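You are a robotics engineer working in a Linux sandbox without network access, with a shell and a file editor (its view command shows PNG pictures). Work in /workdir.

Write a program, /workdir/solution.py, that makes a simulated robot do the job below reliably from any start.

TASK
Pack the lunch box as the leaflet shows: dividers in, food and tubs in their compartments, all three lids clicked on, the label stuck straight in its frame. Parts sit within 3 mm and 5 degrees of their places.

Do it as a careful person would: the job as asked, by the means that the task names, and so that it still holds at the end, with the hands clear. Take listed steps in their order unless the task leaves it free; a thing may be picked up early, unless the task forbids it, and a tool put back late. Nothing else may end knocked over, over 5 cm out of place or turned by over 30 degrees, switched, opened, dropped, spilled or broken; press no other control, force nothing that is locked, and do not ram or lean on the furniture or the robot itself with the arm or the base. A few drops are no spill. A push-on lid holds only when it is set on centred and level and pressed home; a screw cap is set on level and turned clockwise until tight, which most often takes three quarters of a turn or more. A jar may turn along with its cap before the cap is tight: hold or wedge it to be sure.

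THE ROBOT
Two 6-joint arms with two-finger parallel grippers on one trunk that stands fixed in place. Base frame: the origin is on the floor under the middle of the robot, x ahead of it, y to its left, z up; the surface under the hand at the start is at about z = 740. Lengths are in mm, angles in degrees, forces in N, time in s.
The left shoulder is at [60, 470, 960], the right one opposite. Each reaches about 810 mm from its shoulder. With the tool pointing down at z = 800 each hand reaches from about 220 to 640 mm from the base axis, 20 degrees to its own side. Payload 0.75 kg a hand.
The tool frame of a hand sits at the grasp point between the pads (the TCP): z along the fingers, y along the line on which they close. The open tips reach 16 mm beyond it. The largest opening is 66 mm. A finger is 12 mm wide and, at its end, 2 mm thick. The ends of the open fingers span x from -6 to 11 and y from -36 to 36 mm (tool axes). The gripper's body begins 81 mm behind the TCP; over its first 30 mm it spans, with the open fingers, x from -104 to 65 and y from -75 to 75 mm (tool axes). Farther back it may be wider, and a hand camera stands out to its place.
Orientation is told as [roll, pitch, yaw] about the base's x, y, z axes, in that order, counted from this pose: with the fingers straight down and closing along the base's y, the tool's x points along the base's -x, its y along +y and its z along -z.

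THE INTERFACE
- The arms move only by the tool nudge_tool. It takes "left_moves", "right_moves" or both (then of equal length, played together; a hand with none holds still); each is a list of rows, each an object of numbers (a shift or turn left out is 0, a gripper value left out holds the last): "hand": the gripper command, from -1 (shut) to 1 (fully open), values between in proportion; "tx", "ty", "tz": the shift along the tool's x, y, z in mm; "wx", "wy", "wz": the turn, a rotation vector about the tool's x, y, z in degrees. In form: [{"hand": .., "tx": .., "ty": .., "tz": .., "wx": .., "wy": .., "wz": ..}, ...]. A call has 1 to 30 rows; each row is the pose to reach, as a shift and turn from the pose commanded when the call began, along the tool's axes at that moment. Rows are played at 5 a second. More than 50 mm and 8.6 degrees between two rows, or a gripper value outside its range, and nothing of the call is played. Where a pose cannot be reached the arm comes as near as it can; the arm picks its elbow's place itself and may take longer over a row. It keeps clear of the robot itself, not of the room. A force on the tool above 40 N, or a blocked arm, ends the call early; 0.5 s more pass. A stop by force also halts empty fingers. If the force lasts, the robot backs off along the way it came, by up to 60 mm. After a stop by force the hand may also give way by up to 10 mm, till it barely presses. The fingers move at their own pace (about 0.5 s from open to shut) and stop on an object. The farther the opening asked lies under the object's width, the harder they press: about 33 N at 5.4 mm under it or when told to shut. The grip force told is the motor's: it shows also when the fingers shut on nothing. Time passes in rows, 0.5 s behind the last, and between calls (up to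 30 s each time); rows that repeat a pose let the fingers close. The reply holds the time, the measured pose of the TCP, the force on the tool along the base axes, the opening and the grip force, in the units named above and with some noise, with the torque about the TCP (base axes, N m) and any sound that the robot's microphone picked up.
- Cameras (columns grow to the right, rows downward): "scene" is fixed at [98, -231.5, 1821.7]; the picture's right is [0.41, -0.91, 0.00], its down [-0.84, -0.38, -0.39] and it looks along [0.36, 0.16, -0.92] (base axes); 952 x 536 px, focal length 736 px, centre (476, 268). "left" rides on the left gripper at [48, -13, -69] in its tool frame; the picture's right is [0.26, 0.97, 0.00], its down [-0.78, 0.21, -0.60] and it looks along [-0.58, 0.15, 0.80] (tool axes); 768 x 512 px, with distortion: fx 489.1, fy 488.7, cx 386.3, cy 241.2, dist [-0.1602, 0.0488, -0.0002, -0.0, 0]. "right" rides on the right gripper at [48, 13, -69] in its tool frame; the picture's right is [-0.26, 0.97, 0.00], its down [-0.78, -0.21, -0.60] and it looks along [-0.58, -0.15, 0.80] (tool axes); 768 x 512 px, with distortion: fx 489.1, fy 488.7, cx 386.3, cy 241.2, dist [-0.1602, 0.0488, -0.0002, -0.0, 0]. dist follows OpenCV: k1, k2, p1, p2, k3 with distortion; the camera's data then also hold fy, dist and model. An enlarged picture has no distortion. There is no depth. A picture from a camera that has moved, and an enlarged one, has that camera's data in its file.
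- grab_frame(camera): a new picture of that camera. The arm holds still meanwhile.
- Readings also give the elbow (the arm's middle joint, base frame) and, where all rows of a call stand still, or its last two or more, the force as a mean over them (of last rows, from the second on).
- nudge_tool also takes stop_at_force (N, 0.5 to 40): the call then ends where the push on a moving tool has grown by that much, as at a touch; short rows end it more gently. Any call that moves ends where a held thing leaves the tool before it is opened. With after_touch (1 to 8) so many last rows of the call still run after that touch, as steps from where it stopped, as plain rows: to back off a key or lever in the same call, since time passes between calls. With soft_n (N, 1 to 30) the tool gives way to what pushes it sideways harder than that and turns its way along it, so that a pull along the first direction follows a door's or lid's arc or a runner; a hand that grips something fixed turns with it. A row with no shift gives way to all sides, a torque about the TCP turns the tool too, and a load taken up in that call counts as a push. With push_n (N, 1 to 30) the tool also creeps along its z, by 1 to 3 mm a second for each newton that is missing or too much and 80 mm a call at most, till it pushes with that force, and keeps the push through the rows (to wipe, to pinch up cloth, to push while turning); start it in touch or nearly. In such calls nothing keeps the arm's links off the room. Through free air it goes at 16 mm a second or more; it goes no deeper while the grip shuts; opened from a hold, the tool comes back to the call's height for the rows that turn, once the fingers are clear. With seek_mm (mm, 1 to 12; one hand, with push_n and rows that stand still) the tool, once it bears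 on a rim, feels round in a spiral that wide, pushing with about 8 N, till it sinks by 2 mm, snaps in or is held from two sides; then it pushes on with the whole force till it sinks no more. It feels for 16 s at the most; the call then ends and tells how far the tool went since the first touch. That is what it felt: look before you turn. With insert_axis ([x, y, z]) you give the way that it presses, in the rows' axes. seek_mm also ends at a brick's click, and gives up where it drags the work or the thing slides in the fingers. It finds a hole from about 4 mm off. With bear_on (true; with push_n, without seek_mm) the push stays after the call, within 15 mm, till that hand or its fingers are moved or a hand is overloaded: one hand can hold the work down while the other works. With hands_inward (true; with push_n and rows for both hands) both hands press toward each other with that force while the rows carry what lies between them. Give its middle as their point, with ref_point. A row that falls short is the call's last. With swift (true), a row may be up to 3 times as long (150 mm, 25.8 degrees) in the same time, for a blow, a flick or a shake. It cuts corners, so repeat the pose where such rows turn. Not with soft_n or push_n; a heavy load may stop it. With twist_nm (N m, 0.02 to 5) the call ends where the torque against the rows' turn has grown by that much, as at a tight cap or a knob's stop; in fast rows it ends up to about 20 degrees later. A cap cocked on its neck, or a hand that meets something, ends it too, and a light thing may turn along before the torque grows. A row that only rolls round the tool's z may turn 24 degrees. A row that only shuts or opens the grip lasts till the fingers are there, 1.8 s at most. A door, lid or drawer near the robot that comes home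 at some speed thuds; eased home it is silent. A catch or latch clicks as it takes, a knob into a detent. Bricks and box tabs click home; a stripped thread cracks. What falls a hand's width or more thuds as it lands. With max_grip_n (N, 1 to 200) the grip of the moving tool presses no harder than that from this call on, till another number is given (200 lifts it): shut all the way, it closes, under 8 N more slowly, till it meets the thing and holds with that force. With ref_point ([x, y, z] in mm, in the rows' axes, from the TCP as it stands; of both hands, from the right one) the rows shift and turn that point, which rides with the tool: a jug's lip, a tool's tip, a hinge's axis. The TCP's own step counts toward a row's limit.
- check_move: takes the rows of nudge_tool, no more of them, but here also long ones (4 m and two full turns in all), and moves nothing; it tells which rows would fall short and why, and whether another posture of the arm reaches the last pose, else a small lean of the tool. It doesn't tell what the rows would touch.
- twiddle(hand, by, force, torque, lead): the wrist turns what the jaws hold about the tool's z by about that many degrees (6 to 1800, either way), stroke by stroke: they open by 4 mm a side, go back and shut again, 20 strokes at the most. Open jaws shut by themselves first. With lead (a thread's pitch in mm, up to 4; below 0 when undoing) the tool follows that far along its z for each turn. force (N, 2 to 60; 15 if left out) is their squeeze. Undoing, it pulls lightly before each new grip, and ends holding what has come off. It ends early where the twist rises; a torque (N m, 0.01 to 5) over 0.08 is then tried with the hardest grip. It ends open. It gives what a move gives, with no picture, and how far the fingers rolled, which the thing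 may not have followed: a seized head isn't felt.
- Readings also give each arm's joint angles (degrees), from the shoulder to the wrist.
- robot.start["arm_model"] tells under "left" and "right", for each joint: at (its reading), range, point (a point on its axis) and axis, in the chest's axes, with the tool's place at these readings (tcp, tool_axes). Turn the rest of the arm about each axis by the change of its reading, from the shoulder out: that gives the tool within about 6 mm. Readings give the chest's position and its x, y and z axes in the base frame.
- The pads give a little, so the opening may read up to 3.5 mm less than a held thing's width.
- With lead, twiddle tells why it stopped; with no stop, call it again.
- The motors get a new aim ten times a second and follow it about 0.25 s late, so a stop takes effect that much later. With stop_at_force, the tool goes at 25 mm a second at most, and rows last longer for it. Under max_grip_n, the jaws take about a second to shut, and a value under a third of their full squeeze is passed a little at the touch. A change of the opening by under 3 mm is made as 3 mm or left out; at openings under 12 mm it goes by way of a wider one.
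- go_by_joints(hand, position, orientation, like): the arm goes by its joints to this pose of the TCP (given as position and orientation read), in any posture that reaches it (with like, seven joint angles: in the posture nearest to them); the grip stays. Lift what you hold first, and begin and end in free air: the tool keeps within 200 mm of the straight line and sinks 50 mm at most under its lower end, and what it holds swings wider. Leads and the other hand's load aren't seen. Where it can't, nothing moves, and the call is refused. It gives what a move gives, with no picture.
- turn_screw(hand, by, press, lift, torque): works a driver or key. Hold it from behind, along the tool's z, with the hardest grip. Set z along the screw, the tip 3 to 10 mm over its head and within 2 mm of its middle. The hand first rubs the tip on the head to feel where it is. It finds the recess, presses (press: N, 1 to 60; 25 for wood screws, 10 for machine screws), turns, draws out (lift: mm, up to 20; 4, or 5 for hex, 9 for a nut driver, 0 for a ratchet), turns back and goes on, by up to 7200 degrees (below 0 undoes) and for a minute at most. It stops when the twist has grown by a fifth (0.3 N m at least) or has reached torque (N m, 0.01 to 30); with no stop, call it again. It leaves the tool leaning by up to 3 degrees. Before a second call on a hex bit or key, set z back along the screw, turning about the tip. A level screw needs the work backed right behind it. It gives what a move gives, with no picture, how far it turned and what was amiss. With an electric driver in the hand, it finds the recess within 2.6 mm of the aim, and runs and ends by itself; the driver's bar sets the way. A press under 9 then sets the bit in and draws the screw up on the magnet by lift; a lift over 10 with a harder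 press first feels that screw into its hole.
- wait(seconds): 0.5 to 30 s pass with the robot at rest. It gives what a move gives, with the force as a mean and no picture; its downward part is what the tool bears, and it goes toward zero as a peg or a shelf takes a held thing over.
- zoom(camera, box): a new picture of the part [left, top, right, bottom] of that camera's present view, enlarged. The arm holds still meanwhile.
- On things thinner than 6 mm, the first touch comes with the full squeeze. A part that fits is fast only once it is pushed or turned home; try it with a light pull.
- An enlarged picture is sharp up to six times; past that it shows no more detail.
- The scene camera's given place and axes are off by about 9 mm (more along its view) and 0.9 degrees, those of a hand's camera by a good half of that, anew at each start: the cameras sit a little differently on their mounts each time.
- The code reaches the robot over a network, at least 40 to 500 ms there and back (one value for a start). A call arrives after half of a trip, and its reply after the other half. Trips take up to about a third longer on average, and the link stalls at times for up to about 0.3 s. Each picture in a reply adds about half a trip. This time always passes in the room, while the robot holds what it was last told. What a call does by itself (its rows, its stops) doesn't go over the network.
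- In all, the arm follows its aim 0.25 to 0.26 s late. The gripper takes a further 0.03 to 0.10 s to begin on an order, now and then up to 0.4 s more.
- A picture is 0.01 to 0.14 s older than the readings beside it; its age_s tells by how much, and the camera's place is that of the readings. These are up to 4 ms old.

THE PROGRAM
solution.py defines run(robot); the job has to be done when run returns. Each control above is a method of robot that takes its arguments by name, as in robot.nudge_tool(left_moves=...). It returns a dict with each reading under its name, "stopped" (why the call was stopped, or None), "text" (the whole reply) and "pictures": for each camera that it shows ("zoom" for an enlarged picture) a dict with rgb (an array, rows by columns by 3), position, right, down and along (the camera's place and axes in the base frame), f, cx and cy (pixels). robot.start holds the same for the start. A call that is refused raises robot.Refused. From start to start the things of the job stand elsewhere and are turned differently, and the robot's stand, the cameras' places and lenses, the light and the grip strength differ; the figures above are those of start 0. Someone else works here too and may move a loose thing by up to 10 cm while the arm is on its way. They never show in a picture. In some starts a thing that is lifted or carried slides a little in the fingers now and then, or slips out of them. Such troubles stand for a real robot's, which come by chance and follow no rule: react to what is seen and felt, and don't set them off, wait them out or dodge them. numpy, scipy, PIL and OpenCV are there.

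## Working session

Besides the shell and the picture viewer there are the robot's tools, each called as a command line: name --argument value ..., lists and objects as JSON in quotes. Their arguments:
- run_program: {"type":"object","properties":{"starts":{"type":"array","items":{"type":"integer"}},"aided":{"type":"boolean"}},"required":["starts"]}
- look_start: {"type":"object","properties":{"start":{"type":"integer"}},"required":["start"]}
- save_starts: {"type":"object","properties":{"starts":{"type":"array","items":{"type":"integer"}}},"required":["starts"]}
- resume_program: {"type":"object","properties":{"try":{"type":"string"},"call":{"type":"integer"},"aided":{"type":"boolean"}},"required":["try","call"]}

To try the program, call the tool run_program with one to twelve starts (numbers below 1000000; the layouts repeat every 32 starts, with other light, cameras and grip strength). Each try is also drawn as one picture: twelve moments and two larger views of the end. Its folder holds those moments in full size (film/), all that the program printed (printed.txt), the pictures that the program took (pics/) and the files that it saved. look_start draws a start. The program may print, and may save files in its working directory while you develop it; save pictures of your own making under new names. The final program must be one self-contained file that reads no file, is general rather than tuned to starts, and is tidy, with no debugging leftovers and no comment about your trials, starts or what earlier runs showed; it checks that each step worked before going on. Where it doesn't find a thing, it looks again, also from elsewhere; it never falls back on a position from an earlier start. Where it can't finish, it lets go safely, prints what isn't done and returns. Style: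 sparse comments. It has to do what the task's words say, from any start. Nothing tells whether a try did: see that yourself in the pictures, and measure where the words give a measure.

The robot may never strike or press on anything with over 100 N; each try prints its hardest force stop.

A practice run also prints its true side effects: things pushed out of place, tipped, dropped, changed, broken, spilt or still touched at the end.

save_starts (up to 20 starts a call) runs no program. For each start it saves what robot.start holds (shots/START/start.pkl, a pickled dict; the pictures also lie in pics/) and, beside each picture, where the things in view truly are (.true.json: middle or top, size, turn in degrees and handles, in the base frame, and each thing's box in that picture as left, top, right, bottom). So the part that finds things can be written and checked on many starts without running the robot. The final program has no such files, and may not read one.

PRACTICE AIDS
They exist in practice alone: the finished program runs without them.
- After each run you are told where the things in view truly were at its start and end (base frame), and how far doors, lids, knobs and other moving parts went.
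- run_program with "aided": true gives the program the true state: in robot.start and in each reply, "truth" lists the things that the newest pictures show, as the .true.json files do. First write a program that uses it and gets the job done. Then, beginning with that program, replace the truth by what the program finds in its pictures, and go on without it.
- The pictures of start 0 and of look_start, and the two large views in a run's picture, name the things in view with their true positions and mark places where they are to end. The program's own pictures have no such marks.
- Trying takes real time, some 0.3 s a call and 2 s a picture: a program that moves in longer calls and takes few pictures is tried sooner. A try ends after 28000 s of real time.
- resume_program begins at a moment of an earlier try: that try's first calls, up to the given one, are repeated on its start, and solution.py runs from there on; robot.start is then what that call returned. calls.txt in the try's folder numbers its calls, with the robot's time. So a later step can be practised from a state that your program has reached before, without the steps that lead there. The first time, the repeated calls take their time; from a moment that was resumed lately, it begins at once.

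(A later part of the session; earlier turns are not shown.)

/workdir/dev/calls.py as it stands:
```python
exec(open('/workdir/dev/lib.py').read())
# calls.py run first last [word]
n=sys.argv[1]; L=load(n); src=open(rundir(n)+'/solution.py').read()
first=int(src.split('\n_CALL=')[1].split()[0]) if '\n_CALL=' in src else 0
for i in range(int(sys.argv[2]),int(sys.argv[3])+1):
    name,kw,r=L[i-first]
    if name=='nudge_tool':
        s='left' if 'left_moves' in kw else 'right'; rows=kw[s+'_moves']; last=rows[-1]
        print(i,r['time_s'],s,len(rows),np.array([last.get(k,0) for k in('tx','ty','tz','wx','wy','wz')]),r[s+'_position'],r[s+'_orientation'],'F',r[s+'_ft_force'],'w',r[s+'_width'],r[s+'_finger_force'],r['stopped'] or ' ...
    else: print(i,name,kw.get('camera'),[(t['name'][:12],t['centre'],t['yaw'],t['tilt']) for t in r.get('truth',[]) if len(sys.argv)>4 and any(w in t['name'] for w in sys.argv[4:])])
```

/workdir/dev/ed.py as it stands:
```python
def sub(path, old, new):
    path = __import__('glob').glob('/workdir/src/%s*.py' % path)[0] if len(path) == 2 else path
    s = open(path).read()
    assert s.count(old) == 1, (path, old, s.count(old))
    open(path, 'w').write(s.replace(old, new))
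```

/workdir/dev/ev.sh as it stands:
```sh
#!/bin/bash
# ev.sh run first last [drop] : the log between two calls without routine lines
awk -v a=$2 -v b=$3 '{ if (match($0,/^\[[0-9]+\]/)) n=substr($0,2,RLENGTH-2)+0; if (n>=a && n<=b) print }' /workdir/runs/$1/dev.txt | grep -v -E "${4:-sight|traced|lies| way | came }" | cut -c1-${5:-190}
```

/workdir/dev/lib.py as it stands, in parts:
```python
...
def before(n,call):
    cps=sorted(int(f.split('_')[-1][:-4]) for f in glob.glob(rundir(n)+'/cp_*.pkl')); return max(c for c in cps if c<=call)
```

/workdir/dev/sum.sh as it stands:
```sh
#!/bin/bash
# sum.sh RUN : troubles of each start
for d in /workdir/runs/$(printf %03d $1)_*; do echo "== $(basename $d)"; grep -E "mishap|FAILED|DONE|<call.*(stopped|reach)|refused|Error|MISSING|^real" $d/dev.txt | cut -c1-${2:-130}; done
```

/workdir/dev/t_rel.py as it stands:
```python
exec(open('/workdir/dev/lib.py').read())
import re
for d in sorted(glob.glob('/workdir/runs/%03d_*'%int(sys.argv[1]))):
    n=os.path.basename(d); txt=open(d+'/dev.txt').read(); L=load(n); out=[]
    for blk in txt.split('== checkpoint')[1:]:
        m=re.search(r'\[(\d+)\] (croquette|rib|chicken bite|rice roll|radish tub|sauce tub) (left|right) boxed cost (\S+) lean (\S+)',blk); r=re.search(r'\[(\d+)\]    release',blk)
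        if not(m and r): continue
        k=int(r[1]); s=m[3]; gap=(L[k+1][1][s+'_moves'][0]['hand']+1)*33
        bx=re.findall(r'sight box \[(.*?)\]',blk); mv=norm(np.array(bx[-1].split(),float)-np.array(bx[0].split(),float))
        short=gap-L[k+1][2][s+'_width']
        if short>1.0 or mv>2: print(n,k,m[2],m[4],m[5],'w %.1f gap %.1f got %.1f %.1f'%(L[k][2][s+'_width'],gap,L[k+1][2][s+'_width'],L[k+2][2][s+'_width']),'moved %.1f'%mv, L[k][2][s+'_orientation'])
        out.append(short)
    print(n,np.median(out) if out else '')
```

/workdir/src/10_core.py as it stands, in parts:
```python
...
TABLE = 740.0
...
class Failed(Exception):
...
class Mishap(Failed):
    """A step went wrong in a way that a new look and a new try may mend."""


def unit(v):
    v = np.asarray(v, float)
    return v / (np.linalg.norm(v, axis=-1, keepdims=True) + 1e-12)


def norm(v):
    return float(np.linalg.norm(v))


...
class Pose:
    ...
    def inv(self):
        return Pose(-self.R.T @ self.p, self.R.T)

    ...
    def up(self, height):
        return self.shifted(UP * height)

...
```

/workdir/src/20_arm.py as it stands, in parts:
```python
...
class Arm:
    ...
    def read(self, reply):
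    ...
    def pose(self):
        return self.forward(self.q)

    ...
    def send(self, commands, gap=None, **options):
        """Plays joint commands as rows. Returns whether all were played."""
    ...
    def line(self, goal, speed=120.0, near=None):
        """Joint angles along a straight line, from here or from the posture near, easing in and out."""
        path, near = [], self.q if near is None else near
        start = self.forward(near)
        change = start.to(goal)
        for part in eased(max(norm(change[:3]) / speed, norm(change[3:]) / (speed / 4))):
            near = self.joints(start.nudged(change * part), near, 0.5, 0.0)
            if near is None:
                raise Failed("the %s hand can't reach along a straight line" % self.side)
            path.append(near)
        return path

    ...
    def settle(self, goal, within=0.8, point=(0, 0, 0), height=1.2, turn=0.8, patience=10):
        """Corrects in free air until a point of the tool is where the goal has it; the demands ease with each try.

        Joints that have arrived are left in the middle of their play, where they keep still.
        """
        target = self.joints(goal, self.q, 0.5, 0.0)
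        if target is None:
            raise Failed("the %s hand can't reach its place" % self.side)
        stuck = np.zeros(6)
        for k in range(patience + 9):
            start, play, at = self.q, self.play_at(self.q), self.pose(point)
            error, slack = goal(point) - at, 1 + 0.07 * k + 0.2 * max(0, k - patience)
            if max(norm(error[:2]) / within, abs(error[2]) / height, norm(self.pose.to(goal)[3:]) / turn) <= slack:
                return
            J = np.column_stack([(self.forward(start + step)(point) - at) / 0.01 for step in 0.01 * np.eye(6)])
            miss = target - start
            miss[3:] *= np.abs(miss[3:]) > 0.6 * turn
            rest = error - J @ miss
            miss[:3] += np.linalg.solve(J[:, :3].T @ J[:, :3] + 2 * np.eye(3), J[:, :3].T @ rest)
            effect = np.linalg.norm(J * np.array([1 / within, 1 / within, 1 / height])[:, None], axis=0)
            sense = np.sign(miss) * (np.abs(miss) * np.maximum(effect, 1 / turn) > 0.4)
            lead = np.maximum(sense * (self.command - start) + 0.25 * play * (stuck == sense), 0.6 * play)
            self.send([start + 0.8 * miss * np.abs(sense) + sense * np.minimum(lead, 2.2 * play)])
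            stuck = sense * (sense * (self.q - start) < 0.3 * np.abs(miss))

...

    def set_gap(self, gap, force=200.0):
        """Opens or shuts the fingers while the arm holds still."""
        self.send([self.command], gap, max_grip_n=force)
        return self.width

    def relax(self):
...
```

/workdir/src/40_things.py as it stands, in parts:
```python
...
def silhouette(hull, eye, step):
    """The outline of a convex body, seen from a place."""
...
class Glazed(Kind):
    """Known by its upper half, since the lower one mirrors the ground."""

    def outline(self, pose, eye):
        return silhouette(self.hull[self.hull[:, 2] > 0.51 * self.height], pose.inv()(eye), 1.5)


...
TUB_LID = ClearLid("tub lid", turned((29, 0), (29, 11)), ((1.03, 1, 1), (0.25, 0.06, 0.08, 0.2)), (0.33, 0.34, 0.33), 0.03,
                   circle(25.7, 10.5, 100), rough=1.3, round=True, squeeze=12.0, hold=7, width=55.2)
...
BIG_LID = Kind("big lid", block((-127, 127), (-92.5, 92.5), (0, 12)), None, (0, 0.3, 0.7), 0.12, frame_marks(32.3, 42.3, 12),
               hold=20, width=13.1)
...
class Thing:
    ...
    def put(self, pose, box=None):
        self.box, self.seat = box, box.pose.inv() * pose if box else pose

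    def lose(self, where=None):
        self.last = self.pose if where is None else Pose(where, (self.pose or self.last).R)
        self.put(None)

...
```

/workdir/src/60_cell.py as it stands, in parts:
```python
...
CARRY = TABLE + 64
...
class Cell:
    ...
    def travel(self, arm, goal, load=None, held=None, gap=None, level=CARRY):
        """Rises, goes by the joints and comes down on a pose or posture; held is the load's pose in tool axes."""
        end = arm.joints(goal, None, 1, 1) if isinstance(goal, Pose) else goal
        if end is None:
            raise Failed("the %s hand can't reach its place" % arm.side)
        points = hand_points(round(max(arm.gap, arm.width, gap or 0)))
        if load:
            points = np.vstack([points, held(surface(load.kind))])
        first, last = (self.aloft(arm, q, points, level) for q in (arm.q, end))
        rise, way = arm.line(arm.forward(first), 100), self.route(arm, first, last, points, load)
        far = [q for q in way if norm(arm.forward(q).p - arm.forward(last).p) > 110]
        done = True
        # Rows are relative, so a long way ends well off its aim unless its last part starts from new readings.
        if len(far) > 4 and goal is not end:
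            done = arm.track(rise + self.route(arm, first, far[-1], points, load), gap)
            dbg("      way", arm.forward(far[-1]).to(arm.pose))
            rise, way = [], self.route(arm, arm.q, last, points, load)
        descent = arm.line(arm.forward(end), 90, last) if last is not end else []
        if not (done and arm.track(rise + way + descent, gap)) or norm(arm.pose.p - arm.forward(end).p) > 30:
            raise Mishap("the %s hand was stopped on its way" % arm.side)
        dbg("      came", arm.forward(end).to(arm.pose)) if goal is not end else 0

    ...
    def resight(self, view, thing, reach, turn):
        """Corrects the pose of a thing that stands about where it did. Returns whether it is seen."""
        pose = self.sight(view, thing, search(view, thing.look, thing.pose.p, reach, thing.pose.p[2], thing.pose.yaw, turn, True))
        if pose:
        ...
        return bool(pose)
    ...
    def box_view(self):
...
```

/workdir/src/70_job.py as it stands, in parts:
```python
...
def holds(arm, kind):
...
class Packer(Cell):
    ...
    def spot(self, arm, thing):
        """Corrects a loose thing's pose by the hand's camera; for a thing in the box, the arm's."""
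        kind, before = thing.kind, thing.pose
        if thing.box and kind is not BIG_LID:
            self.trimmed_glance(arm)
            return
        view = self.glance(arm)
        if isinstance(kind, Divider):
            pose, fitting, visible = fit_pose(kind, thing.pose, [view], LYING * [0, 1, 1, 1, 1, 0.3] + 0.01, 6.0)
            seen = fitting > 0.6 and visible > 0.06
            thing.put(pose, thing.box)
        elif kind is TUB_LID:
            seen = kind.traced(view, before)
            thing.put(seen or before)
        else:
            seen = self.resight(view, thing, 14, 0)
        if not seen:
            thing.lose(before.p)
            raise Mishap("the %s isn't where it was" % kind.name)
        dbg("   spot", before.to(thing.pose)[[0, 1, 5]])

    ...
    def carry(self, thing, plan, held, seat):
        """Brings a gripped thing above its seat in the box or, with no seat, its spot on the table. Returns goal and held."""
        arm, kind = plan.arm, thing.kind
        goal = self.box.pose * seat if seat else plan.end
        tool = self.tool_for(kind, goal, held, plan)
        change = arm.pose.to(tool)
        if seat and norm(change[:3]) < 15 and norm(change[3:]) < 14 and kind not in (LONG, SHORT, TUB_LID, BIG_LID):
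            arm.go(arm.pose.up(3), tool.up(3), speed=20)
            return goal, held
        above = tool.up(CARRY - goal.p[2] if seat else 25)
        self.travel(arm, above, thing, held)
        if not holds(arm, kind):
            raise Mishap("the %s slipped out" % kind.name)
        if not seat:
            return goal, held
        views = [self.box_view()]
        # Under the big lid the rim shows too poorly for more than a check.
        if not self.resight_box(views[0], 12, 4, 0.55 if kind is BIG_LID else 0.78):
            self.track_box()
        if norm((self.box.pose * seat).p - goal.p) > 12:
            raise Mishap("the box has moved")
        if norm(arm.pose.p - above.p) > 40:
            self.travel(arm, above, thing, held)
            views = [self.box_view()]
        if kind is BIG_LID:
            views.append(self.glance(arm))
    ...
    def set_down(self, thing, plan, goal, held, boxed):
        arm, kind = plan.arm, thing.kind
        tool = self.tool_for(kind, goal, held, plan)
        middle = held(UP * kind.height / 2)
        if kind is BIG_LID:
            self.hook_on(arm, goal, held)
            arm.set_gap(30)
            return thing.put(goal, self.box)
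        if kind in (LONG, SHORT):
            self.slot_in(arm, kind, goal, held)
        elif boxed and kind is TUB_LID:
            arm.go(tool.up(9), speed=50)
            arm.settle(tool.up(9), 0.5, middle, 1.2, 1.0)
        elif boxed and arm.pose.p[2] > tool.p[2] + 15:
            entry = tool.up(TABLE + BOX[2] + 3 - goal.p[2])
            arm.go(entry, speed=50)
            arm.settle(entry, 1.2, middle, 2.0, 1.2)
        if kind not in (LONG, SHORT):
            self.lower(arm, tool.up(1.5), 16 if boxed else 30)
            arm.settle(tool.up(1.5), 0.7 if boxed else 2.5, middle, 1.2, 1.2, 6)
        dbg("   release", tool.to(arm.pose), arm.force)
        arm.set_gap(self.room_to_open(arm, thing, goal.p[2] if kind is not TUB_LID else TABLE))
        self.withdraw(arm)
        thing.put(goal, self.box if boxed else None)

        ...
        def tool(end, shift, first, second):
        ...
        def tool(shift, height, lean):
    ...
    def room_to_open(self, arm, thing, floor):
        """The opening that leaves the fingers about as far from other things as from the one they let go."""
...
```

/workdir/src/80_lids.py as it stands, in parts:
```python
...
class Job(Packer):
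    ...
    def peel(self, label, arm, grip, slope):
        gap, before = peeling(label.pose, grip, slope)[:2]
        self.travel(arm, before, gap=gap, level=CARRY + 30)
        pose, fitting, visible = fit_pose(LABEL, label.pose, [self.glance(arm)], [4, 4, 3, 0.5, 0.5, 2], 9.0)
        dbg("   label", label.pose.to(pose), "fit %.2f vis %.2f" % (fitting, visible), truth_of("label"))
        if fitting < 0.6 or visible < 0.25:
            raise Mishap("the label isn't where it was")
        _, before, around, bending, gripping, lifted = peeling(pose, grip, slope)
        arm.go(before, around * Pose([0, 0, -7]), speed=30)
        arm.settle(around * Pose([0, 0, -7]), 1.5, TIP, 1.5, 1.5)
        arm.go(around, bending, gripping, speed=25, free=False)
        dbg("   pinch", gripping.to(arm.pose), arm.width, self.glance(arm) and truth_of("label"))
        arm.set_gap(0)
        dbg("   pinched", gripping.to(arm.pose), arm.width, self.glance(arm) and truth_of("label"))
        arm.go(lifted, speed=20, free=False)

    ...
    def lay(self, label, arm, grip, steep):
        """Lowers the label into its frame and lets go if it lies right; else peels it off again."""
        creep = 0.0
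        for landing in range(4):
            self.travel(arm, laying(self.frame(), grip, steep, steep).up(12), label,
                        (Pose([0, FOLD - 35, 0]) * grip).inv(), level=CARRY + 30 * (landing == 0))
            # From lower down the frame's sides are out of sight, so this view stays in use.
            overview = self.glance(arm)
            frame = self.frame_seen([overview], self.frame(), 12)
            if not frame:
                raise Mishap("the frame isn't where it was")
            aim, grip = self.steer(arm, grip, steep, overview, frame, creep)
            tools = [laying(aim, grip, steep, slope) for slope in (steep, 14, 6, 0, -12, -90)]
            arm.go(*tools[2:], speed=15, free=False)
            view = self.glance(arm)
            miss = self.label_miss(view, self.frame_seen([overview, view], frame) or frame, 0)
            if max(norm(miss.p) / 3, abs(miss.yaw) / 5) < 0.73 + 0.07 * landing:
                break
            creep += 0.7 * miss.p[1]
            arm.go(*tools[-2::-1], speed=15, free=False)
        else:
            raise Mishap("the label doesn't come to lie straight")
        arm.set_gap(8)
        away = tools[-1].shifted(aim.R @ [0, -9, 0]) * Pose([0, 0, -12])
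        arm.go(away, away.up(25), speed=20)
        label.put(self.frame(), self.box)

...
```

```bash
cd /workdir && grep -h "spot \[" runs/042_*/dev.txt | sed 's/.*spot \[//; s/\]//' | awk '{d=sqrt($1*$1+$2*$2); print d}' | sort -n | awk '{a[NR]=$1} END{print NR, a[int(NR*.5)], a[int(NR*.9)], a[int(NR*.97)], a[NR-3],a[NR-2],a[NR-1],a[NR]}'; grep -H "held thing left" runs/04[012]_*/dev.txt | cut -c1-70; bash dev/sum.sh 42 | grep -v "held thing" | head -90
```

```text
200 1.15169 3.39706 4.88529 5.3033 5.51987 5.79769 16.0682
runs/040_start26/dev.txt:   <call 88 t=212.3> stopped in row 5 (right 
runs/041_start18/dev.txt:   <call 252 t=488.6> stopped in row 4 (right
runs/041_start21/dev.txt:   <call 236 t=432.6> stopped in row 8 (right
runs/041_start46/dev.txt:   <call 170 t=387.0> stopped in row 7 (right
runs/042_start12/dev.txt:   <call 235 t=497.6> stopped in row 4 (right
runs/042_start26/dev.txt:   <call 255 t=562.6> stopped in row 4 (right
runs/042_start26/dev.txt:   <call 653 t=1262.4> stopped in row 5 (righ
runs/042_start37/dev.txt:   <call 143 t=353.4> stopped in row 15 (left
runs/042_start37/dev.txt:   <call 274 t=684.4> stopped in row 8 (right
runs/042_start37/dev.txt:   <call 287 t=711.8> stopped in row 4 (right
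runs/042_start46/dev.txt:   <call 347 t=773.0> stopped in row 1 (right
runs/042_start46/dev.txt:   <call 348 t=774.3> stopped in row 1 (right
== 042_start12
[235]    mishap the right hand was stopped on its way
[235]    mishap the right hand was stopped on its way
FAILED the box isn't to be found
   <call 565 t=1180.9> stopped in row 19 (right hand): the force on the tool changed by as much as was asked; the commanded pose n
real 1828 s, cpu 156 s, sim 1188.1
== 042_start16
[114]    mishap the right hand met something on its way down
DONE
real 1987 s, cpu 106 s, sim 1271.0
== 042_start17
[170]    mishap the right hand met something on its way down
[180]    mishap the right hand met something on its way down
[193]    mishap the right hand met something on its way down
[202]    mishap the right hand met something on its way down
[214]    mishap the right hand met something on its way down
FAILED the short divider doesn't go into its place
   <call 215 t=513.3> stopped in row 4 (right hand): the force on the tool changed by as much as was asked; the commanded pose now
real 865 s, cpu 68 s, sim 521.3
== 042_start2
DONE
real 2199 s, cpu 103 s, sim 1503.8
== 042_start23
== 042_start26
[181]    mishap the rib isn't where it was
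[255]    mishap the right hand was stopped on its way
[255]    mishap the right hand was stopped on its way
[653]    mishap the right hand was stopped on its way
[653]    mishap the right hand was stopped on its way
DONE
real 2104 s, cpu 156 s, sim 1426.9
== 042_start28
[85]    mishap the right hand met something on its way down
[217]    mishap the rib isn't where it was
[328]    mishap the fingers missed the chicken bite
[451]    mishap the right hand met something on its way down
FAILED the left hand can't reach along a straight line
real 1713 s, cpu 102 s, sim 1157.1
== 042_start29
FAILED the rib can't be brought to its place
real 802 s, cpu 76 s, sim 409.6
== 042_start3
DONE
real 2127 s, cpu 126 s, sim 1349.5
== 042_start37
[143]    mishap the left hand was stopped on its way
[143]    mishap the left hand was stopped on its way
[274]    mishap the right hand was stopped on its way
[274]    mishap the right hand was stopped on its way
[287]    mishap the right hand was stopped on its way
[287]    mishap the right hand was stopped on its way
FAILED the chicken bite can't be brought to its place
real 1184 s, cpu 127 s, sim 715.7
== 042_start46
[353]    mishap the right hand met something on its way down
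[353]    mishap the right hand met something on its way down
DONE
real 2202 s, cpu 99 s, sim 1525.1
== 042_start8
DONE
real 2013 s, cpu 109 s, sim 1335.6
```

```bash
cd /workdir && bash dev/ev.sh 042_start37 128 160 "sight|lower| way | came |trim" 200; echo ......; bash dev/ev.sh 042_start37 255 300 "sight|lower| way | came |trim" 200
```

```text
[128]       slot -1 [-1.   -0.56  0.49 -0.08  0.14 -0.01] [ 5.1  1.6 -2.4]
[131]    release [ 3.57  0.41 -0.28  0.11 -0.   -0.04] [-1.5 -2.7 17.9]
[134]    lies long divider 0.93 [0.  0.3] ('true', array([0., 0., 0.]), 0, 0)
[134]    lies short divider 0.93 [-0.69  0.  ] ('true', array([-0.2, -0.3,  0. ]), 0, 0)
[134]    lies short divider 0.95 [0.42 0.  ] ('true', array([ 0.1, -0.7,  0. ]), 0, 0)
== checkpoint 134 t 324.6
[135]       traced croquette [326.84 211.68 744.  ] -82.4 fit 1.00 vis 1.00 like 0.91 [([339.0, 209.0, 759.0], -84.0, 0)]
[135]       traced rib [339.47 113.52 744.  ] -82.1 fit 0.77 vis 1.00 like 0.92 [([349.0, 109.0, 758.0], -84.0, 0)]
[135]       traced chicken bite [249.07 206.38 744.  ] -0.0 fit 1.00 vis 1.00 like 0.94 [([261.0, 205.0, 758.0], -84.0, 0)]
[135]       traced chicken bite [257.13 140.23 744.  ] 0.0 fit 1.00 vis 1.00 like 0.89 [([267.0, 139.0, 758.0], -84.0, 0)]
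[136] croquette left relay cost 10.6 lean 20 [436. -58. 740.] [ 51.2   35.94  99.91 -11.86  58.07 -22.89] [  56.74   61.74   48.05   -4.68   46.92 -164.8 ]
[139]       traced croquette [330.11 213.45 744.  ] -82.4 fit 1.00 vis 1.00 like 0.65 [([339.0, 209.0, 759.0], -84.0, 0)]
[139]    spot [3.27 1.77 0.  ]
[142]    grip [-1.1   2.82 -2.83  0.53  0.21 -0.06] width 43.2 force 4.0
   <call 143 t=353.4> stopped in row 15 (left hand): the held thing left the tool; the commanded pose is now the measured one []
[143]    mishap the left hand was stopped on its way
[143]    mishap the left hand was stopped on its way
[146]    lies long divider 0.93 [0.   0.31] ('true', array([0., 0., 0.]), 0, 0)
[146]    lies short divider 0.93 [-0.69  0.  ] ('true', array([-0.2, -0.3,  0. ]), 0, 0)
[146]    lies short divider 0.95 [0.41 0.  ] ('true', array([ 0.1, -0.7,  0. ]), 0, 0)
== checkpoint 146 t 361.7
[147]       traced croquette [360.81 176.88 740.  ] -102.1 fit 0.88 vis 1.00 like 0.92 [([368.0, 169.0, 763.0], -101.0, 12)]
[148]       traced croquette [359.69 174.69 744.  ] -102.3 fit 0.88 vis 1.00 like 0.87 [([368.0, 169.0, 763.0], -101.0, 12)]
[148]       traced rib [339.32 113.2  744.  ] -81.7 fit 0.69 vis 1.00 like 0.92 [([349.0, 109.0, 758.0], -84.0, 0)]
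[148]       traced chicken bite [257.25 140.19 744.  ] 0.0 fit 1.00 vis 1.00 like 0.86 [([267.0, 139.0, 758.0], -84.0, 0)]
[149] croquette left relay cost 10.7 lean 20 [436. -58. 740.] [ 53.36  40.39  90.76 -16.97  59.38 -38.22] [  56.74   61.74   48.05   -4.68   46.92 -164.8 ]
[152]       traced croquette [362.08 173.46 744.  ] -98.7 fit 0.88 vis 1.00 like 0.80 [([368.0, 169.0, 763.0], -101.0, 12)]
[152]    spot [ 2.39 -1.23  0.  ]
[155]    grip [ 0.6   2.18 -2.55  0.37 -0.11  0.06] width 42.0 force 4.1
......
[255]    release [ 0.28 -0.01  1.8  -0.28 -0.26 -0.08] [ 4.3  1.5 -0.6]
[259]    lies long divider 0.94 [0.   0.24] ('true', array([0., 0., 0.]), 0, 0)
[259]    lies short divider 0.93 [-0.5  0. ] ('true', array([-0.3,  0.1,  0. ]), 0, 0)
[259]    lies short divider 0.95 [0.56 0.  ] ('true', array([ 0.3, -0.1,  0. ]), 0, 0)
[259]       traced croquette [ 324.99 -149.63  744.  ] -81.6 fit 0.99 vis 0.85 like 0.80 [([328.0, -154.0, 759.0], -83.0, 0)]
[259]    lies croquette True [0.5  0.04] 0.3 ('true', array([0.8, 0.3, 0.8]), 0, 0)
[259]       traced rib [ 335.92 -226.16  744.  ] -81.5 fit 0.91 vis 1.00 like 0.76 [([337.0, -231.0, 758.0], -83.0, 0)]
[259]    lies rib True [-2.2   0.11] 0.4 ('true', array([-1.6, -0.5, -0.4]), 0, 0)
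[259]       traced chicken bite [ 369.83 -289.68  744.  ] 0.0 fit 0.97 vis 1.00 like 0.82 [([369.0, -295.0, 758.0], -43.0, 0)]
[259]    lies chicken bite True [4.45 6.26] -60.0 ('true', array([4.9, 4.7, 0.5]), 40, 0)
== checkpoint 259 t 645.6
[259] chicken bite right boxed cost 45.1 lean 25 [ 363.   -286.15  744.  ] [ 17.03  21.01 132.35  62.07  24.37 136.07] [ 39.97  19.75 135.15 -69.04  18.77  -3.38]
[272]    grip [-0.36 -2.04 -1.59 -0.18  0.2   0.28] width 30.7 force 4.0
   <call 274 t=684.4> stopped in row 8 (right hand): the held thing left the tool; the commanded pose is now the measured one []
[274]    mishap the right hand was stopped on its way
[274]    mishap the right hand was stopped on its way
[276]    lies long divider 0.94 [-0.    0.08] ('true', array([-1.1, -0.9,  0. ]), 0, 0)
[276]    lies short divider 0.93 [-0.61  0.  ] ('true', array([-1.3,  0.2,  0. ]), 0, 0)
[276]    lies short divider 0.97 [ 0.32 -0.  ] ('true', array([-0.8, -1. ,  0. ]), 0, 0)
[276]       traced croquette [ 323.89 -154.67  744.  ] -81.7 fit 1.00 vis 0.85 like 0.77 [([327.0, -159.0, 759.0], -82.0, 0)]
[276]    lies croquette True [0.46 0.3 ] -0.1 ('true', array([-0.2,  0.5,  0.8]), 1, 0)
[276]       traced rib [ 334.96 -231.07  744.  ] -81.2 fit 0.91 vis 1.00 like 0.75 [([336.0, -236.0, 758.0], -83.0, 0)]
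[276]    lies rib True [-2.35  0.2 ] 0.4 ('true', array([-2.6, -0.3, -0.4]), 0, 0)
== checkpoint 276 t 688.2
[277]       traced chicken bite [ 327.91 -329.56  740.  ] 0.0 fit 0.77 vis 1.00 like 0.93 [([324.0, -336.0, 759.0], 159.0, 101)]
[277] chicken bite right boxed cost 32.7 lean 25 [ 362.22 -291.11  744.  ] [ 34.29  29.08 113.98 -13.11  60.75  47.27] [ 39.26  18.74 136.05 -69.11  18.43  -4.2 ]
[286]    grip [-0.42 -2.3  -0.99 -0.43 -0.01 -0.33] width 29.0 force 4.6
   <call 287 t=711.8> stopped in row 4 (right hand): the held thing left the tool; the commanded pose is now the measured one []
[287]    mishap the right hand was stopped on its way
[287]    mishap the right hand was stopped on its way
[289]    lies long divider 0.94 [-0.   -0.06] ('true', array([0., 0., 0.]), 0, 0)
[289]    lies short divider 0.93 [-0.61  0.  ] ('true', array([-0.2,  1.1,  0. ]), 0, 0)
[289]    lies short divider 0.96 [ 0.33 -0.  ] ('true', array([ 0.3, -0.1,  0. ]), 0, 0)
[289]       traced croquette [ 323.92 -154.52  744.  ] -81.3 fit 1.00 vis 0.85 like 0.76 [([327.0, -159.0, 759.0], -82.0, 0)]
[289]    lies croquette True [0.36 0.3 ] 0.4 ('true', array([1. , 1.3, 0.8]), 1, 0)
[289]       traced rib [ 334.99 -231.04  744.  ] -81.3 fit 0.91 vis 1.00 like 0.74 [([336.0, -236.0, 758.0], -83.0, 0)]
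[289]    lies rib True [-2.33  0.21] 0.4 ('true', array([-1.5,  0.5, -0.4]), 0, 0)
== checkpoint 289 t 715.7
[290]       traced chicken bite [ 326.35 -337.29  740.  ] 0.0 fit 0.79 vis 1.00 like 0.92 [([322.0, -343.0, 759.0], 175.0, 99)]
FAILED the chicken bite can't be brought to its place
Traceback (most recent call last):
  File "solution.py", line 2247, in run
    c.pack(contents)
    ~~~~~~^^^^^^^^^^
  File "solution.py", line 1906, in pack
    self.fetch(thing)
    ~~~~~~~~~~^^^^^^^
  File "solution.py", line 1863, in fetch
    if self.move(thing, aside) or aside:
       ~~~~~~~~~^^^^^^^^^^^^^^
  File "solution.py", line 1830, in move
    raise Failed("the %s can't be brought to its place" % kind.name)
<run_path>.Failed: the chicken bite can't be brought to its place
real 1184 s, cpu 127 s, sim 715.7
```

```bash
cd /workdir && bash dev/ev.sh 042_start12 222 250 "sight|lower| way | came |trim" 200; echo ......; bash dev/ev.sh 042_start26 244 268 "sight|lower| way | came |trim|lies" 200; echo ....;  bash dev/ev.sh 042_start26 640 668 "sight|lower| way | came |trim|lies" 200
```

```text
[225]       traced chicken bite [404.13  45.45 740.  ] 0.0 fit 1.00 vis 1.00 like 0.84 [([404.0, 44.0, 754.0], -94.0, 0)]
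[225]       traced rice roll [309.19   9.06 744.  ] -0.0 fit 1.00 vis 1.00 like 0.57 [([308.0, 7.0, 755.0], -94.0, 0)]
[225]       traced radish tub [448.81 -41.6  740.  ] -0.0 fit 1.00 vis 1.00 like 0.88 [([448.0, -43.0, 755.0], -2.0, 0)]
[225]       traced [ 3.75  0.75 -2.  ] 0.74 of 1.00
[226] chicken bite right boxed cost 19.2 lean 25 [ 412.71 -269.98  744.  ] [ 60.54  53.09  66.17 -19.05  38.64 104.5 ] [ 39.53  25.18 123.36 -56.98  22.11 165.34]
[229]       traced chicken bite [404.02  45.62 740.  ] 0.0 fit 1.00 vis 1.00 like 0.69 [([404.0, 44.0, 754.0], -94.0, 0)]
[229]    spot [-0.11  0.18  0.  ]
[234]    grip [ 0.75  1.91  2.33  0.06  0.11 -0.08] width 29.3 force 6.6
   <call 235 t=497.6> stopped in row 4 (right hand): the held thing left the tool; the commanded pose is now the measured one []
[235]    mishap the right hand was stopped on its way
[235]    mishap the right hand was stopped on its way
[238]    lies long divider 0.92 [0.   0.05] ('true', array([0., 0., 0.]), 0, 0)
[238]    lies short divider 0.97 [-0.5 -0. ] ('true', array([-0. ,  0.2,  0. ]), 0, 0)
[238]    lies short divider 0.95 [ 0.7 -0. ] ('true', array([ 1. , -0.3,  0. ]), -1, 0)
[238]       traced croquette [ 390.75 -129.77  744.  ] -89.6 fit 1.01 vis 0.94 like 0.80 [([391.0, -132.0, 759.0], -90.0, 0)]
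[238]    lies croquette True [0.28 0.11] -1.1 ('true', array([1.3, 1.4, 0.8]), -2, 0)
[238]       traced rib [ 391.7  -209.74  744.  ] -86.6 fit 0.97 vis 1.00 like 0.75 [([391.0, -211.0, 758.0], -87.0, 0)]
[238]    lies rib True [ 0.25 -0.97] 2.0 ('true', array([ 0.3, -1. , -0.4]), 1, 0)
== checkpoint 238 t 505.4
[239]       traced chicken bite [409.22  49.98 740.  ] 0.0 fit 1.00 vis 1.00 like 0.88 [([409.0, 48.0, 754.0], -102.0, 0)]
[240]       traced chicken bite [409.25  49.92 740.  ] 0.0 fit 1.00 vis 1.00 like 0.85 [([409.0, 48.0, 754.0], -102.0, 0)]
[240]       traced rice roll [309.13   9.06 744.  ] -0.0 fit 1.00 vis 1.00 like 0.57 [([308.0, 7.0, 755.0], -94.0, 0)]
[240]       traced radish tub [448.77 -41.61 740.  ] -0.0 fit 1.00 vis 1.00 like 0.90 [([448.0, -43.0, 755.0], -2.0, 0)]
[240]       traced [ 2.25 -0.75  1.  ] 0.73 of 1.00
[241] chicken bite right boxed cost 19.5 lean 25 [ 412.7  -269.98  744.  ] [ 60.32  54.41  63.46 -18.48  39.93 103.62] [ 39.53  25.18 123.36 -56.98  22.11 165.34]
[244]       traced chicken bite [409.32  49.83 740.  ] -0.0 fit 1.00 vis 1.00 like 0.56 [([409.0, 48.0, 754.0], -102.0, 0)]
[244]    spot [ 0.07 -0.09  0.  ]
[250]    grip [ 2.7  -0.13 -1.06  0.09 -0.26  0.38] width 29.9 force 4.2
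......
[246]       traced chicken bite [ 293.3  -116.85  740.  ] 0.0 fit 0.99 vis 0.92 like 0.60 [([295.0, -117.0, 754.0], -108.0, 0)]
[246]    spot [-0.43  0.9   0.  ]
[254]    grip [ 1.88  2.    2.63 -0.12 -0.67 -0.2 ] width 30.8 force 3.7
   <call 255 t=562.6> stopped in row 4 (right hand): the held thing left the tool; the commanded pose is now the measured one []
[255]    mishap the right hand was stopped on its way
[255]    mishap the right hand was stopped on its way
[257]       traced croquette [ 468.2  -168.27  744.  ] -107.0 fit 0.96 vis 0.72 like 0.81 [([470.0, -165.0, 759.0], -107.0, 0)]
[257]       traced rib [ 444.47 -244.24  744.  ] -107.8 fit 0.83 vis 1.00 like 0.68 [([448.0, -241.0, 758.0], -107.0, 0)]
== checkpoint 257 t 568.4
[258]       traced chicken bite [ 299.12 -119.96  740.  ] -0.0 fit 1.00 vis 1.00 like 0.75 [([301.0, -119.0, 754.0], -114.0, 0)]
[259]       traced chicken bite [ 299.08 -119.97  740.  ] -0.0 fit 1.00 vis 1.00 like 0.74 [([301.0, -119.0, 754.0], -114.0, 0)]
[259]       traced rice roll [321.93 -28.53 744.  ] 0.0 fit 1.00 vis 1.00 like 0.51 [([321.0, -28.0, 755.0], -93.0, 0)]
[260] chicken bite right boxed cost 12.1 lean 23 [ 442.48 -309.28  744.  ] [ 64.37  27.16 119.63 -46.92  16.05 -16.03] [ 31.7   25.54 121.68 -48.02  15.9  -14.5 ]
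[263]       traced chicken bite [ 299.67 -120.21  740.  ] -0.0 fit 1.00 vis 1.00 like 0.49 [([301.0, -119.0, 754.0], -114.0, 0)]
[263]    spot [ 0.59 -0.23  0.  ]
....
[640]       press 25 [ 0.12 -0.96 -1.6  -0.02 -0.15 -0.23] [ 0.  -0.6 25.7]
[644]       traced croquette [ 466.43 -169.21  744.  ] -108.4 fit 0.96 vis 0.74 like 0.85 [([468.0, -166.0, 759.0], -108.0, 0)]
[644]       traced rib [ 441.53 -244.78  744.  ] -108.7 fit 0.76 vis 1.00 like 0.74 [([445.0, -242.0, 758.0], -108.0, 0)]
[644]       traced chicken bite [ 439.09 -310.16  744.  ] 0.0 fit 0.95 vis 0.84 like 0.85 [([443.0, -307.0, 758.0], -148.0, 0)]
[644]       traced chicken bite [ 424.75 -348.77  744.  ] -0.0 fit 0.99 vis 1.00 like 0.92 [([430.0, -346.0, 758.0], -140.0, 0)]
[644]       traced chicken bite [ 396.12 -315.77  744.  ] 0.0 fit 0.93 vis 0.66 like 0.93 [([401.0, -313.0, 758.0], -126.0, 0)]
[644]       traced rice roll [ 366.82 -136.05  744.  ] 0.0 fit 1.00 vis 0.56 like 0.75 [([368.0, -134.0, 755.0], -117.0, 0)]
[644]       traced rice roll [ 403.59 -149.06  744.  ] 0.0 fit 0.98 vis 0.70 like 0.64 [([405.0, -147.0, 755.0], -100.0, 0)]
[644]       traced closed tub [ 359.36 -219.27  744.  ] -0.0 fit 0.96 vis 0.88 like 1.00 [([362.0, -217.0, 759.0], 121.0, 0)]
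[644]       traced closed tub [ 332.26 -294.65  744.  ] 0.0 fit 0.97 vis 0.91 like 1.00 [([336.0, -293.0, 759.0], 164.0, 0)]
== checkpoint 644 t 1248.0
[645] big lid right boxed cost 2.3 lean 0 [ 399.85 -232.29  781.5 ] [-20.41  24.74 117.92  -4.59  35.53 -18.55] [ 29.44  17.9  118.3   -4.59  41.99  49.29]
[648]       traced big lid [ 396.07 -530.38  740.  ] -90.5 fit 0.99 vis 0.25 like 1.00 [([430.0, -346.0, 758.0], -140.0, 0)]
[648]    spot [ 5.51 -0.33  0.  ]
[652]    grip [ 0.38  0.21  0.14  0.11 -0.16 -0.13] width 13.2 force 33.8
   <call 653 t=1262.4> stopped in row 5 (right hand): the held thing left the tool; the commanded pose is now the measured one []
[653]    mishap the right hand was stopped on its way
[653]    mishap the right hand was stopped on its way
[655]       traced croquette [ 466.56 -169.11  744.  ] -107.1 fit 1.01 vis 0.78 like 0.86 [([468.0, -166.0, 759.0], -108.0, 0)]
[655]       traced rib [ 441.55 -244.77  744.  ] -108.7 fit 0.78 vis 1.00 like 0.72 [([445.0, -242.0, 758.0], -108.0, 0)]
[655]       traced chicken bite [ 439.06 -310.16  744.  ] 0.0 fit 0.93 vis 0.85 like 0.91 [([443.0, -307.0, 758.0], -148.0, 0)]
[655]       traced chicken bite [ 424.68 -348.74  744.  ] -0.0 fit 1.00 vis 1.00 like 0.88 [([430.0, -346.0, 758.0], -140.0, 0)]
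[655]       traced chicken bite [ 396.01 -315.8   744.  ] 0.0 fit 0.95 vis 0.66 like 0.90 [([401.0, -313.0, 758.0], -126.0, 0)]
[655]       traced rice roll [ 366.78 -136.05  744.  ] 0.0 fit 1.00 vis 0.56 like 0.78 [([368.0, -134.0, 755.0], -117.0, 0)]
[655]       traced rice roll [ 403.53 -149.05  744.  ] 0.0 fit 0.96 vis 0.70 like 0.65 [([405.0, -147.0, 755.0], -100.0, 0)]
[655]       traced closed tub [ 359.32 -219.27  744.  ] 0.0 fit 0.93 vis 0.89 like 1.00 [([362.0, -217.0, 759.0], 121.0, 0)]
[655]       traced closed tub [ 332.21 -294.6   744.  ] -0.0 fit 0.99 vis 0.92 like 1.00 [([336.0, -293.0, 759.0], 164.0, 0)]
== checkpoint 655 t 1265.5
[656]       traced big lid [ 391.84 -531.4   740.  ] -91.0 fit 1.00 vis 1.00 like 1.00 [([430.0, -346.0, 758.0], -140.0, 0)]
[657] big lid right boxed cost 2.3 lean 0 [ 399.82 -232.26  781.5 ] [-20.52  24.97 117.47  -4.59  35.75 -18.8 ] [ 29.45  17.9  118.3   -4.59  41.99  49.29]
[660]       traced big lid [ 395.84 -531.74  740.  ] -90.4 fit 0.99 vis 0.25 like 1.00 [([430.0, -346.0, 758.0], -140.0, 0)]
[660]    spot [ 4.   -0.34  0.  ]
[664]    grip [ 1.12  0.03  0.84 -0.38 -0.07  0.53] width 13.2 force 33.0
[668]    in hand [ 5.11 -2.8  -4.11  0.75  0.56  0.6 ] fit 1.00 vis 0.45 [ 394.42 -237.96  806.58] -109.7 1.1 [([403.0, -230.0, 765.0], -108.0, 0)]
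```

```bash
cd /workdir && python3 dev/calls.py 042_start37 247 259 cream; python3 dev/calls.py 042_start37 242 246 cream bite; python3 dev/t_rel.py 42 | tail -30; python3 dev/t_stats.py 42 | tail -40
```

```text
247 zoom scene [('cream lunch ', [306.0, -233.0, 765.0], -85.0, 0)]
248 grab_frame right [('cream lunch ', [306.0, -233.0, 765.0], -85.0, 0)]
249 621.1 right 4 [-5.84  9.43 13.57 -0.81  0.51 -0.23] [369.5, -290.5, 816.4] [-22.7, 9.0, 105.1] F [1.1, 0.7, 2.5] w 33.1 4.8  
250 623.0 right 4 [-1.96  5.14 14.24  0.08  0.41 -0.1 ] [369.1, -291.4, 800.8] [-22.4, 9.8, 105.0] F [0.5, -1.3, 3.4] w 33.1 4.7  
251 624.9 right 4 [ 0.16  5.   15.68  0.19  0.24  0.36] [372.5, -291.9, 785.3] [-23.4, 9.8, 104.8] F [1.2, 1.3, 2.3] w 33.1 4.6  
252 626.8 right 4 [-7.21 -0.5  13.32  0.78 -0.33 -0.1 ] [374.3, -290.5, 770.6] [-23.3, 9.9, 104.4] F [-3.0, -3.0, 4.6] w 33.1 4.2  
253 628.1 right 1 [ 2.45  6.66  0.69 -0.63  0.62 -0.29] [373.8, -290.7, 770.1] [-23.2, 9.9, 104.2] F [-0.3, -1.6, 0.5] w 33.1 4.7  
254 629.3 right 1 [ 0.08  4.22  0.16 -0.42  0.15 -0.31] [372.6, -291.2, 769.3] [-23.4, 10.0, 104.3] F [2.1, 0.6, 2.7] w 32.8 4.1  
255 630.6 right 1 [-0.52 -2.66 -2.65  0.56 -0.26 -0.91] [372.1, -291.4, 769.2] [-23.3, 10.3, 104.8] F [4.3, 1.5, -0.6] w 32.8 3.7  
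256 637.1 right 1 [0. 0. 0. 0. 0. 0.] [372.4, -291.0, 769.7] [-23.4, 10.1, 104.9] F [1.7, 0.6, 1.9] w 35.4 0.0  
257 639.3 right 5 [  1.9   -3.66 -28.28   0.45  -0.2    0.83] [358.6, -292.8, 789.1] [-22.7, 10.1, 104.9] F [3.2, 2.3, -8.4] w 37.7 0.1  
258 645.6 right 26 [ 254.62   34.68 -272.64  -23.83   17.53  120.8 ] [279.0, -528.0, 1066.1] [1.0, 0.3, -14.6] F [0.4, 0.3, -2.7] w 40.0 0.0  
259 zoom scene [('cream lunch ', [295.0, -238.0, 765.0], -83.0, 0)]
242 605.7 right 1 [-1.01  1.79 -1.35 -0.07 -0.61 -0.22] [285.0, -50.8, 809.0] [-23.0, 10.1, 54.4] F [4.0, 5.2, -2.9] w 42.9 0.1  
243 608.8 right 10 [ 3.57 -1.19 65.74  0.35  2.12  0.38] [297.0, -70.2, 764.0] [-23.0, 10.4, 54.2] F [-1.8, -3.3, 3.3] w 42.9 0.0  
244 610.5 right 1 [0. 0. 0. 0. 0. 0.] [297.2, -71.5, 763.3] [-23.3, 10.6, 53.9] F [-1.9, -4.8, 4.1] w 33.1 4.1  
245 614.7 right 15 [  49.44 -139.4   -12.26    3.48  -10.95  -20.34] [373.7, -174.1, 828.9] [-22.2, 8.9, 77.0] F [2.2, 6.3, -3.2] w 33.1 4.2  
246 617.4 right 8 [113.98 -12.46  28.57   4.75 -10.2  -26.01] [370.2, -291.2, 826.5] [-22.6, 9.0, 105.0] F [4.0, 4.0, -3.6] w 33.1 4.1  
042_start12 0.0
042_start16 0.0
042_start17 
042_start2 0.0
042_start23 
042_start26 0.10000000000000142
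042_start28 0.0
042_start29 0.09999999999999787
042_start3 0.0
042_start37 255 chicken bite 20.4 25 w 32.8 gap 39.8 got 35.4 37.7 moved 12.7 [-23.3, 10.3, 104.8]
042_start37 0.10000000000000142
042_start46 308 chicken bite 9.3 23 w 29.7 gap 40.7 got 39.6 40.8 moved 1.4 [-23.4, -0.1, 175.5]
042_start46 0.0
042_start8 0.10000000000000142
042_start12 226    mishap chicken bite 19.2 ['the right hand was stopped on its way', 'the right hand was stopped on its way']
042_start16 537    again closed tub cost 8.2 lean 0 [(1, array([-2.2, -2. ]), array([0.4, 0.7]))]
042_start26 178    mishap rib 10.4 ["the rib isn't where it was"]
042_start26 243    mishap chicken bite 13.3 ['the right hand was stopped on its way', 'the right hand was stopped on its way']
042_start26 260 ('chicken bite', 0) first [ 0.5 -2.4] [ 0.  -1.7] cost 12.1 lean 23 rel -0.89 -0.32  0.89 -0.67  0.15  0.45
042_start26 292    again chicken bite cost 24.6 lean 23 [(0, array([ 0.5, -2.4]), array([0.1, 0.5]))]
042_start26 316 ('chicken bite', 1) first [-2.1 -0.9] [-2.4  0.2] cost 9.4 lean 23 rel -0.11  0.14  1.25 -0.12  0.13  0.  
042_start26 340    again chicken bite cost 8.8 lean 23 [(0, array([-0.1,  0.8]), array([-0.4,  1.1])), (1, array([-2.1, -0.9]), array([1.9, 0.1]))]
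042_start28 214    mishap rib 1.6 ["the rib isn't where it was"]
042_start28 222 ('rib', 0) first [ 3.4 -0.2] [ 4.  -0.6] cost 1.7 lean 0 rel  0.53 -0.54  1.19  0.2   0.19 -0.16
042_start28 243    again rib cost 3.4 lean 0 [(0, array([ 3.4, -0.2]), array([-1. , -0.3]))]
042_start28 314    mishap chicken bite 7.7 ['the fingers missed the chicken bite']
042_start28 422 ('rice roll', 1) first [ 3.  -2.3] [ 2.7 -2.7] cost 8.2 lean 10 rel -0.41 -0.65  0.71 -0.35  0.41  0.07
042_start28 445    mishap rice roll 8.1 ['the right hand met something on its way down']
042_start28 453    again rice roll cost 4.5 lean 0 [(1, array([ 0.3, -0.5]), array([-0.9,  1.1]))]
/042_start3 506    again closed tub cost 4.5 lean 0 [(0, array([2.7, 1.9]), array([0.6, 0.2]))]
042_start37 235 ('chicken bite', 0) first [4.5 6.3] [4.9 4.7] cost 20.4 lean 25 rel  0.28 -0.01  1.8  -0.28 -0.26 -0.08
042_start37 259    mishap chicken bite 45.1 ['the right hand was stopped on its way', 'the right hand was stopped on its way']
042_start37 277    mishap chicken bite 32.7 ['the right hand was stopped on its way', 'the right hand was stopped on its way']
042_start46 332    mishap chicken bite 3.5 ['the right hand met something on its way down', 'the right hand met something on its way down']
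/042_start8 208 ('rib', 0) first [ 2.3 -0.6] [ 1.6 -1.3] cost 3.7 lean 0 rel  0.5   0.    1.46  0.1  -0.07  0.13
/042_start8 228    again rib cost 3.3 lean 0 [(0, array([ 2.3, -0.6]), array([ 0.6, -1.3]))]
('croquette', 0) 10 mean [ 0.3 -0.2  0.3 -0.2  0.1] sd [0.6 0.4 0.7 0.8 1. ] meas-true sd [0.6 0.6]
('rib', 0) 10 mean [0.7 0.2 2.3 0.1 0.3] sd [1.7 0.7 5.3 1.  0.8] meas-true sd [5.1 0.5]
('chicken bite', 0) 9 mean [ 0.3  0.3  0.3 -0.1  0. ] sd [1.7 2.3 1.9 1.9 0. ] meas-true sd [0.7 0.8]
('chicken bite', 1) 8 mean [-0.9 -0.1 -0.9 -0.2  0. ] sd [0.7 0.8 0.9 0.7 0. ] meas-true sd [0.7 0.6]
('chicken bite', 2) 8 mean [-0.3 -0.1 -0.4 -0.2  0. ] sd [0.6 0.8 0.7 0.7 0. ] meas-true sd [0.4 0.4]
('rice roll', 0) 8 mean [ 0.3 -0.1  0.  -0.1  0. ] sd [0.7 0.4 0.7 0.4 0. ] meas-true sd [0.3 0.2]
('rice roll', 1) 8 mean [ 0.1 -1.1 -0.3 -1.2  0. ] sd [1.4 0.6 1.4 0.8 0. ] meas-true sd [0.3 0.4]
('radish tub', 0) 8 mean [ 0.3  0.4 -0.2  0.4  0. ] sd [0.4 0.6 0.5 0.6 0. ] meas-true sd [0.4 0.2]
('sauce tub', 0) 8 mean [ 0.2 -0.3 -0.2 -0.7  0. ] sd [0.7 0.6 0.8 0.7 0. ] meas-true sd [0.4 0.3]
```

```bash
cd /workdir && cp -r src src_042 && cat > /tmp/e1.py <<'EOF'
exec(open('dev/ed.py').read())
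sub('10', '''    """A step went wrong in a way that a new look and a new try may mend."""
''', '''    """A step went wrong in a way that a new look and a new try may mend."""


class OutOfReach(Mishap):
    def __init__(self, arm):
        super().__init__("the %s hand can't reach its place" % arm.side)
''')
sub('20', '''raise Failed("the %s hand can't reach along a straight line" % self.side)''', 'raise OutOfReach(self)')
sub('20', '''raise Failed("the %s hand can't reach its place" % self.side)''', 'raise OutOfReach(self)')
sub('60', '''raise Failed("the %s hand can't reach its place" % arm.side)''', 'raise OutOfReach(arm)')
sub('20', '''            self.send([start + 0.8 * miss * np.abs(sense) + sense * np.minimum(lead, 2.2 * play)])
''', '''            if not self.send([start + 0.8 * miss * np.abs(sense) + sense * np.minimum(lead, 2.2 * play)]):
                raise Mishap("the %s hand was stopped" % self.side)
''')
sub('20', '''    def set_gap(self, gap, force=200.0):
        """Opens or shuts the fingers while the arm holds still."""
        self.send([self.command], gap, max_grip_n=force)
        return self.width
''', '''    def set_gap(self, gap, force=200.0, slack=True):
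        """Opens or shuts the fingers. Unless its joints go slack meanwhile, the arm creeps on toward its command."""
        self.send([self.q.copy() if slack else self.command], gap, max_grip_n=force)
        return self.width
''')
sub('80', '''        arm.set_gap(0)
''', '''        arm.set_gap(0, slack=False)
''')
sub('80', '''        arm.set_gap(8)
''', '''        arm.set_gap(8, slack=False)
''')
sub('40', '''    """Known by its upper half, since the lower one mirrors the ground."""

    def outline(self, pose, eye):
        return silhouette(self.hull[self.hull[:, 2] > 0.51 * self.height], pose.inv()(eye), 1.5)
''', '''    """Known from above by its upper half, since the lower one mirrors the ground."""

    def outline(self, pose, eye):
        eye = pose.inv()(eye)
        return silhouette(self.hull[self.hull[:, 2] > 0.51 * self.height * (unit(eye)[2] > 0.82)], eye, 1.5)
''')
sub('70', '''            seen = self.resight(view, thing, 14, 0)
        if not seen:
            thing.lose(before.p)
            raise Mishap("the %s isn't where it was" % kind.name)
''', '''            seen = self.resight(view, thing, 9, 0)
        if not seen:
            thing.put(before)
            # A thing that the scene camera has twice put in the same place is there.
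            if not (thing.last and norm(thing.last.p - before.p) < 3):
                thing.lose()
                raise Mishap("the %s isn't where it was" % kind.name)
''')
sub('70', '''        above = tool.up(CARRY - goal.p[2] if seat else 25)
        self.travel(arm, above, thing, held)
''', '''        level = CARRY + 25 * (kind is BIG_LID)
        above = tool.up(level - goal.p[2] if seat else 25)
        self.travel(arm, above, thing, held, level=level)
''')
sub('70', '''            self.travel(arm, above, thing, held)
            views = [self.box_view()]
''', '''            self.travel(arm, above, thing, held, level=level)
            views = [self.box_view()]
''')
sub('70', '''        arm.set_gap(self.room_to_open(arm, thing, goal.p[2] if kind is not TUB_LID else TABLE))
''', '''        if not holds(arm, kind):
            raise Mishap("the %s slipped out" % kind.name)
        gap = self.room_to_open(arm, thing, goal.p[2] if kind is not TUB_LID else TABLE)
        if arm.set_gap(gap) < gap - 1.5:
            # Fingers that are wedged between the walls would drag the box along.
            arm.set_gap(arm.width)
''')
EOF
python3 /tmp/e1.py; grep -n "spot(" src/*.py; sed -n 1,60p dev/t_rib.py
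```

```text
src/70_job.py:23:    def spot(self, arm, thing):
src/70_job.py:60:        self.spot(arm, thing)
exec(open('/workdir/dev/lib.py').read())
import re
def dbg(*a): pass
def upper(s,pose,eye): return silhouette(s.hull[s.hull[:,2]>0.51*s.height],pose.inv()(eye),1.5)
def full(s,pose,eye): return silhouette(s.hull,pose.inv()(eye),1.5)
def mid(s,pose,eye): return silhouette(s.hull[s.hull[:,2]>0.2*s.height],pose.inv()(eye),1.5)
def part(s,pose,eye): o=full(s,pose,eye); return o[:,o[0,:,2]>0.4*s.height]
ims=[];labs=[]
for d in sorted(glob.glob('/workdir/runs/04[12]_*')):
    n=os.path.basename(d); txt=open(d+'/dev.txt').read(); V=None
    b=re.search(r'box \[(.*?)\] \S+ \[\(\[(.*?)\]',txt)
    if not b: continue
    off=np.array(b[1].split(),float)-np.array(b[2].split(','),float); off[2]=0
    for blk in txt.split('== checkpoint')[1:]:
        if not re.search(r'\] rib (left|right)',blk): continue
        V=V or views(n)
        for call,what in re.findall(r'\[(\d+)\]    (spot|in hand)',blk):
            v=V[int(call)]; t=[x for x in v.truth if 'rib' in x['name']]
            if not t: continue
            t=t[0]; P=standing(*(t['centre']+off-14*UP),t['yaw']); out=[]
            sight=unit(P(UP*14)-v.pose.p); fw=unit(sight*[1,1,0])
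            for f in (upper,mid,full,part):
                Glazed.outline=f; Q,fit,vis=fit_pose(RIB,P,[v],reach=6.0); Q,fit,vis=fit_pose(RIB,Q,[v],reach=3.0)
                out.append('%5.1f %4.1f %.2f'%((Q.p-P.p)@fw,np.cross(fw,Q.p-P.p)[2],fit))
            print(n,call,what[:4],'tilt',t['tilt'],'obl %2.0f'%np.degrees(np.arccos(-sight[2])),' | '.join(out))
            Glazed.outline=full
            if what=='in hand' and len(ims)<12: ims.append(overlay(v,[(RIB,fit_pose(RIB,P,[v],reach=6.0)[0])])); labs.append(n+' '+call)
save('v/a.png',sheet(ims,4,0.55,labs))
```

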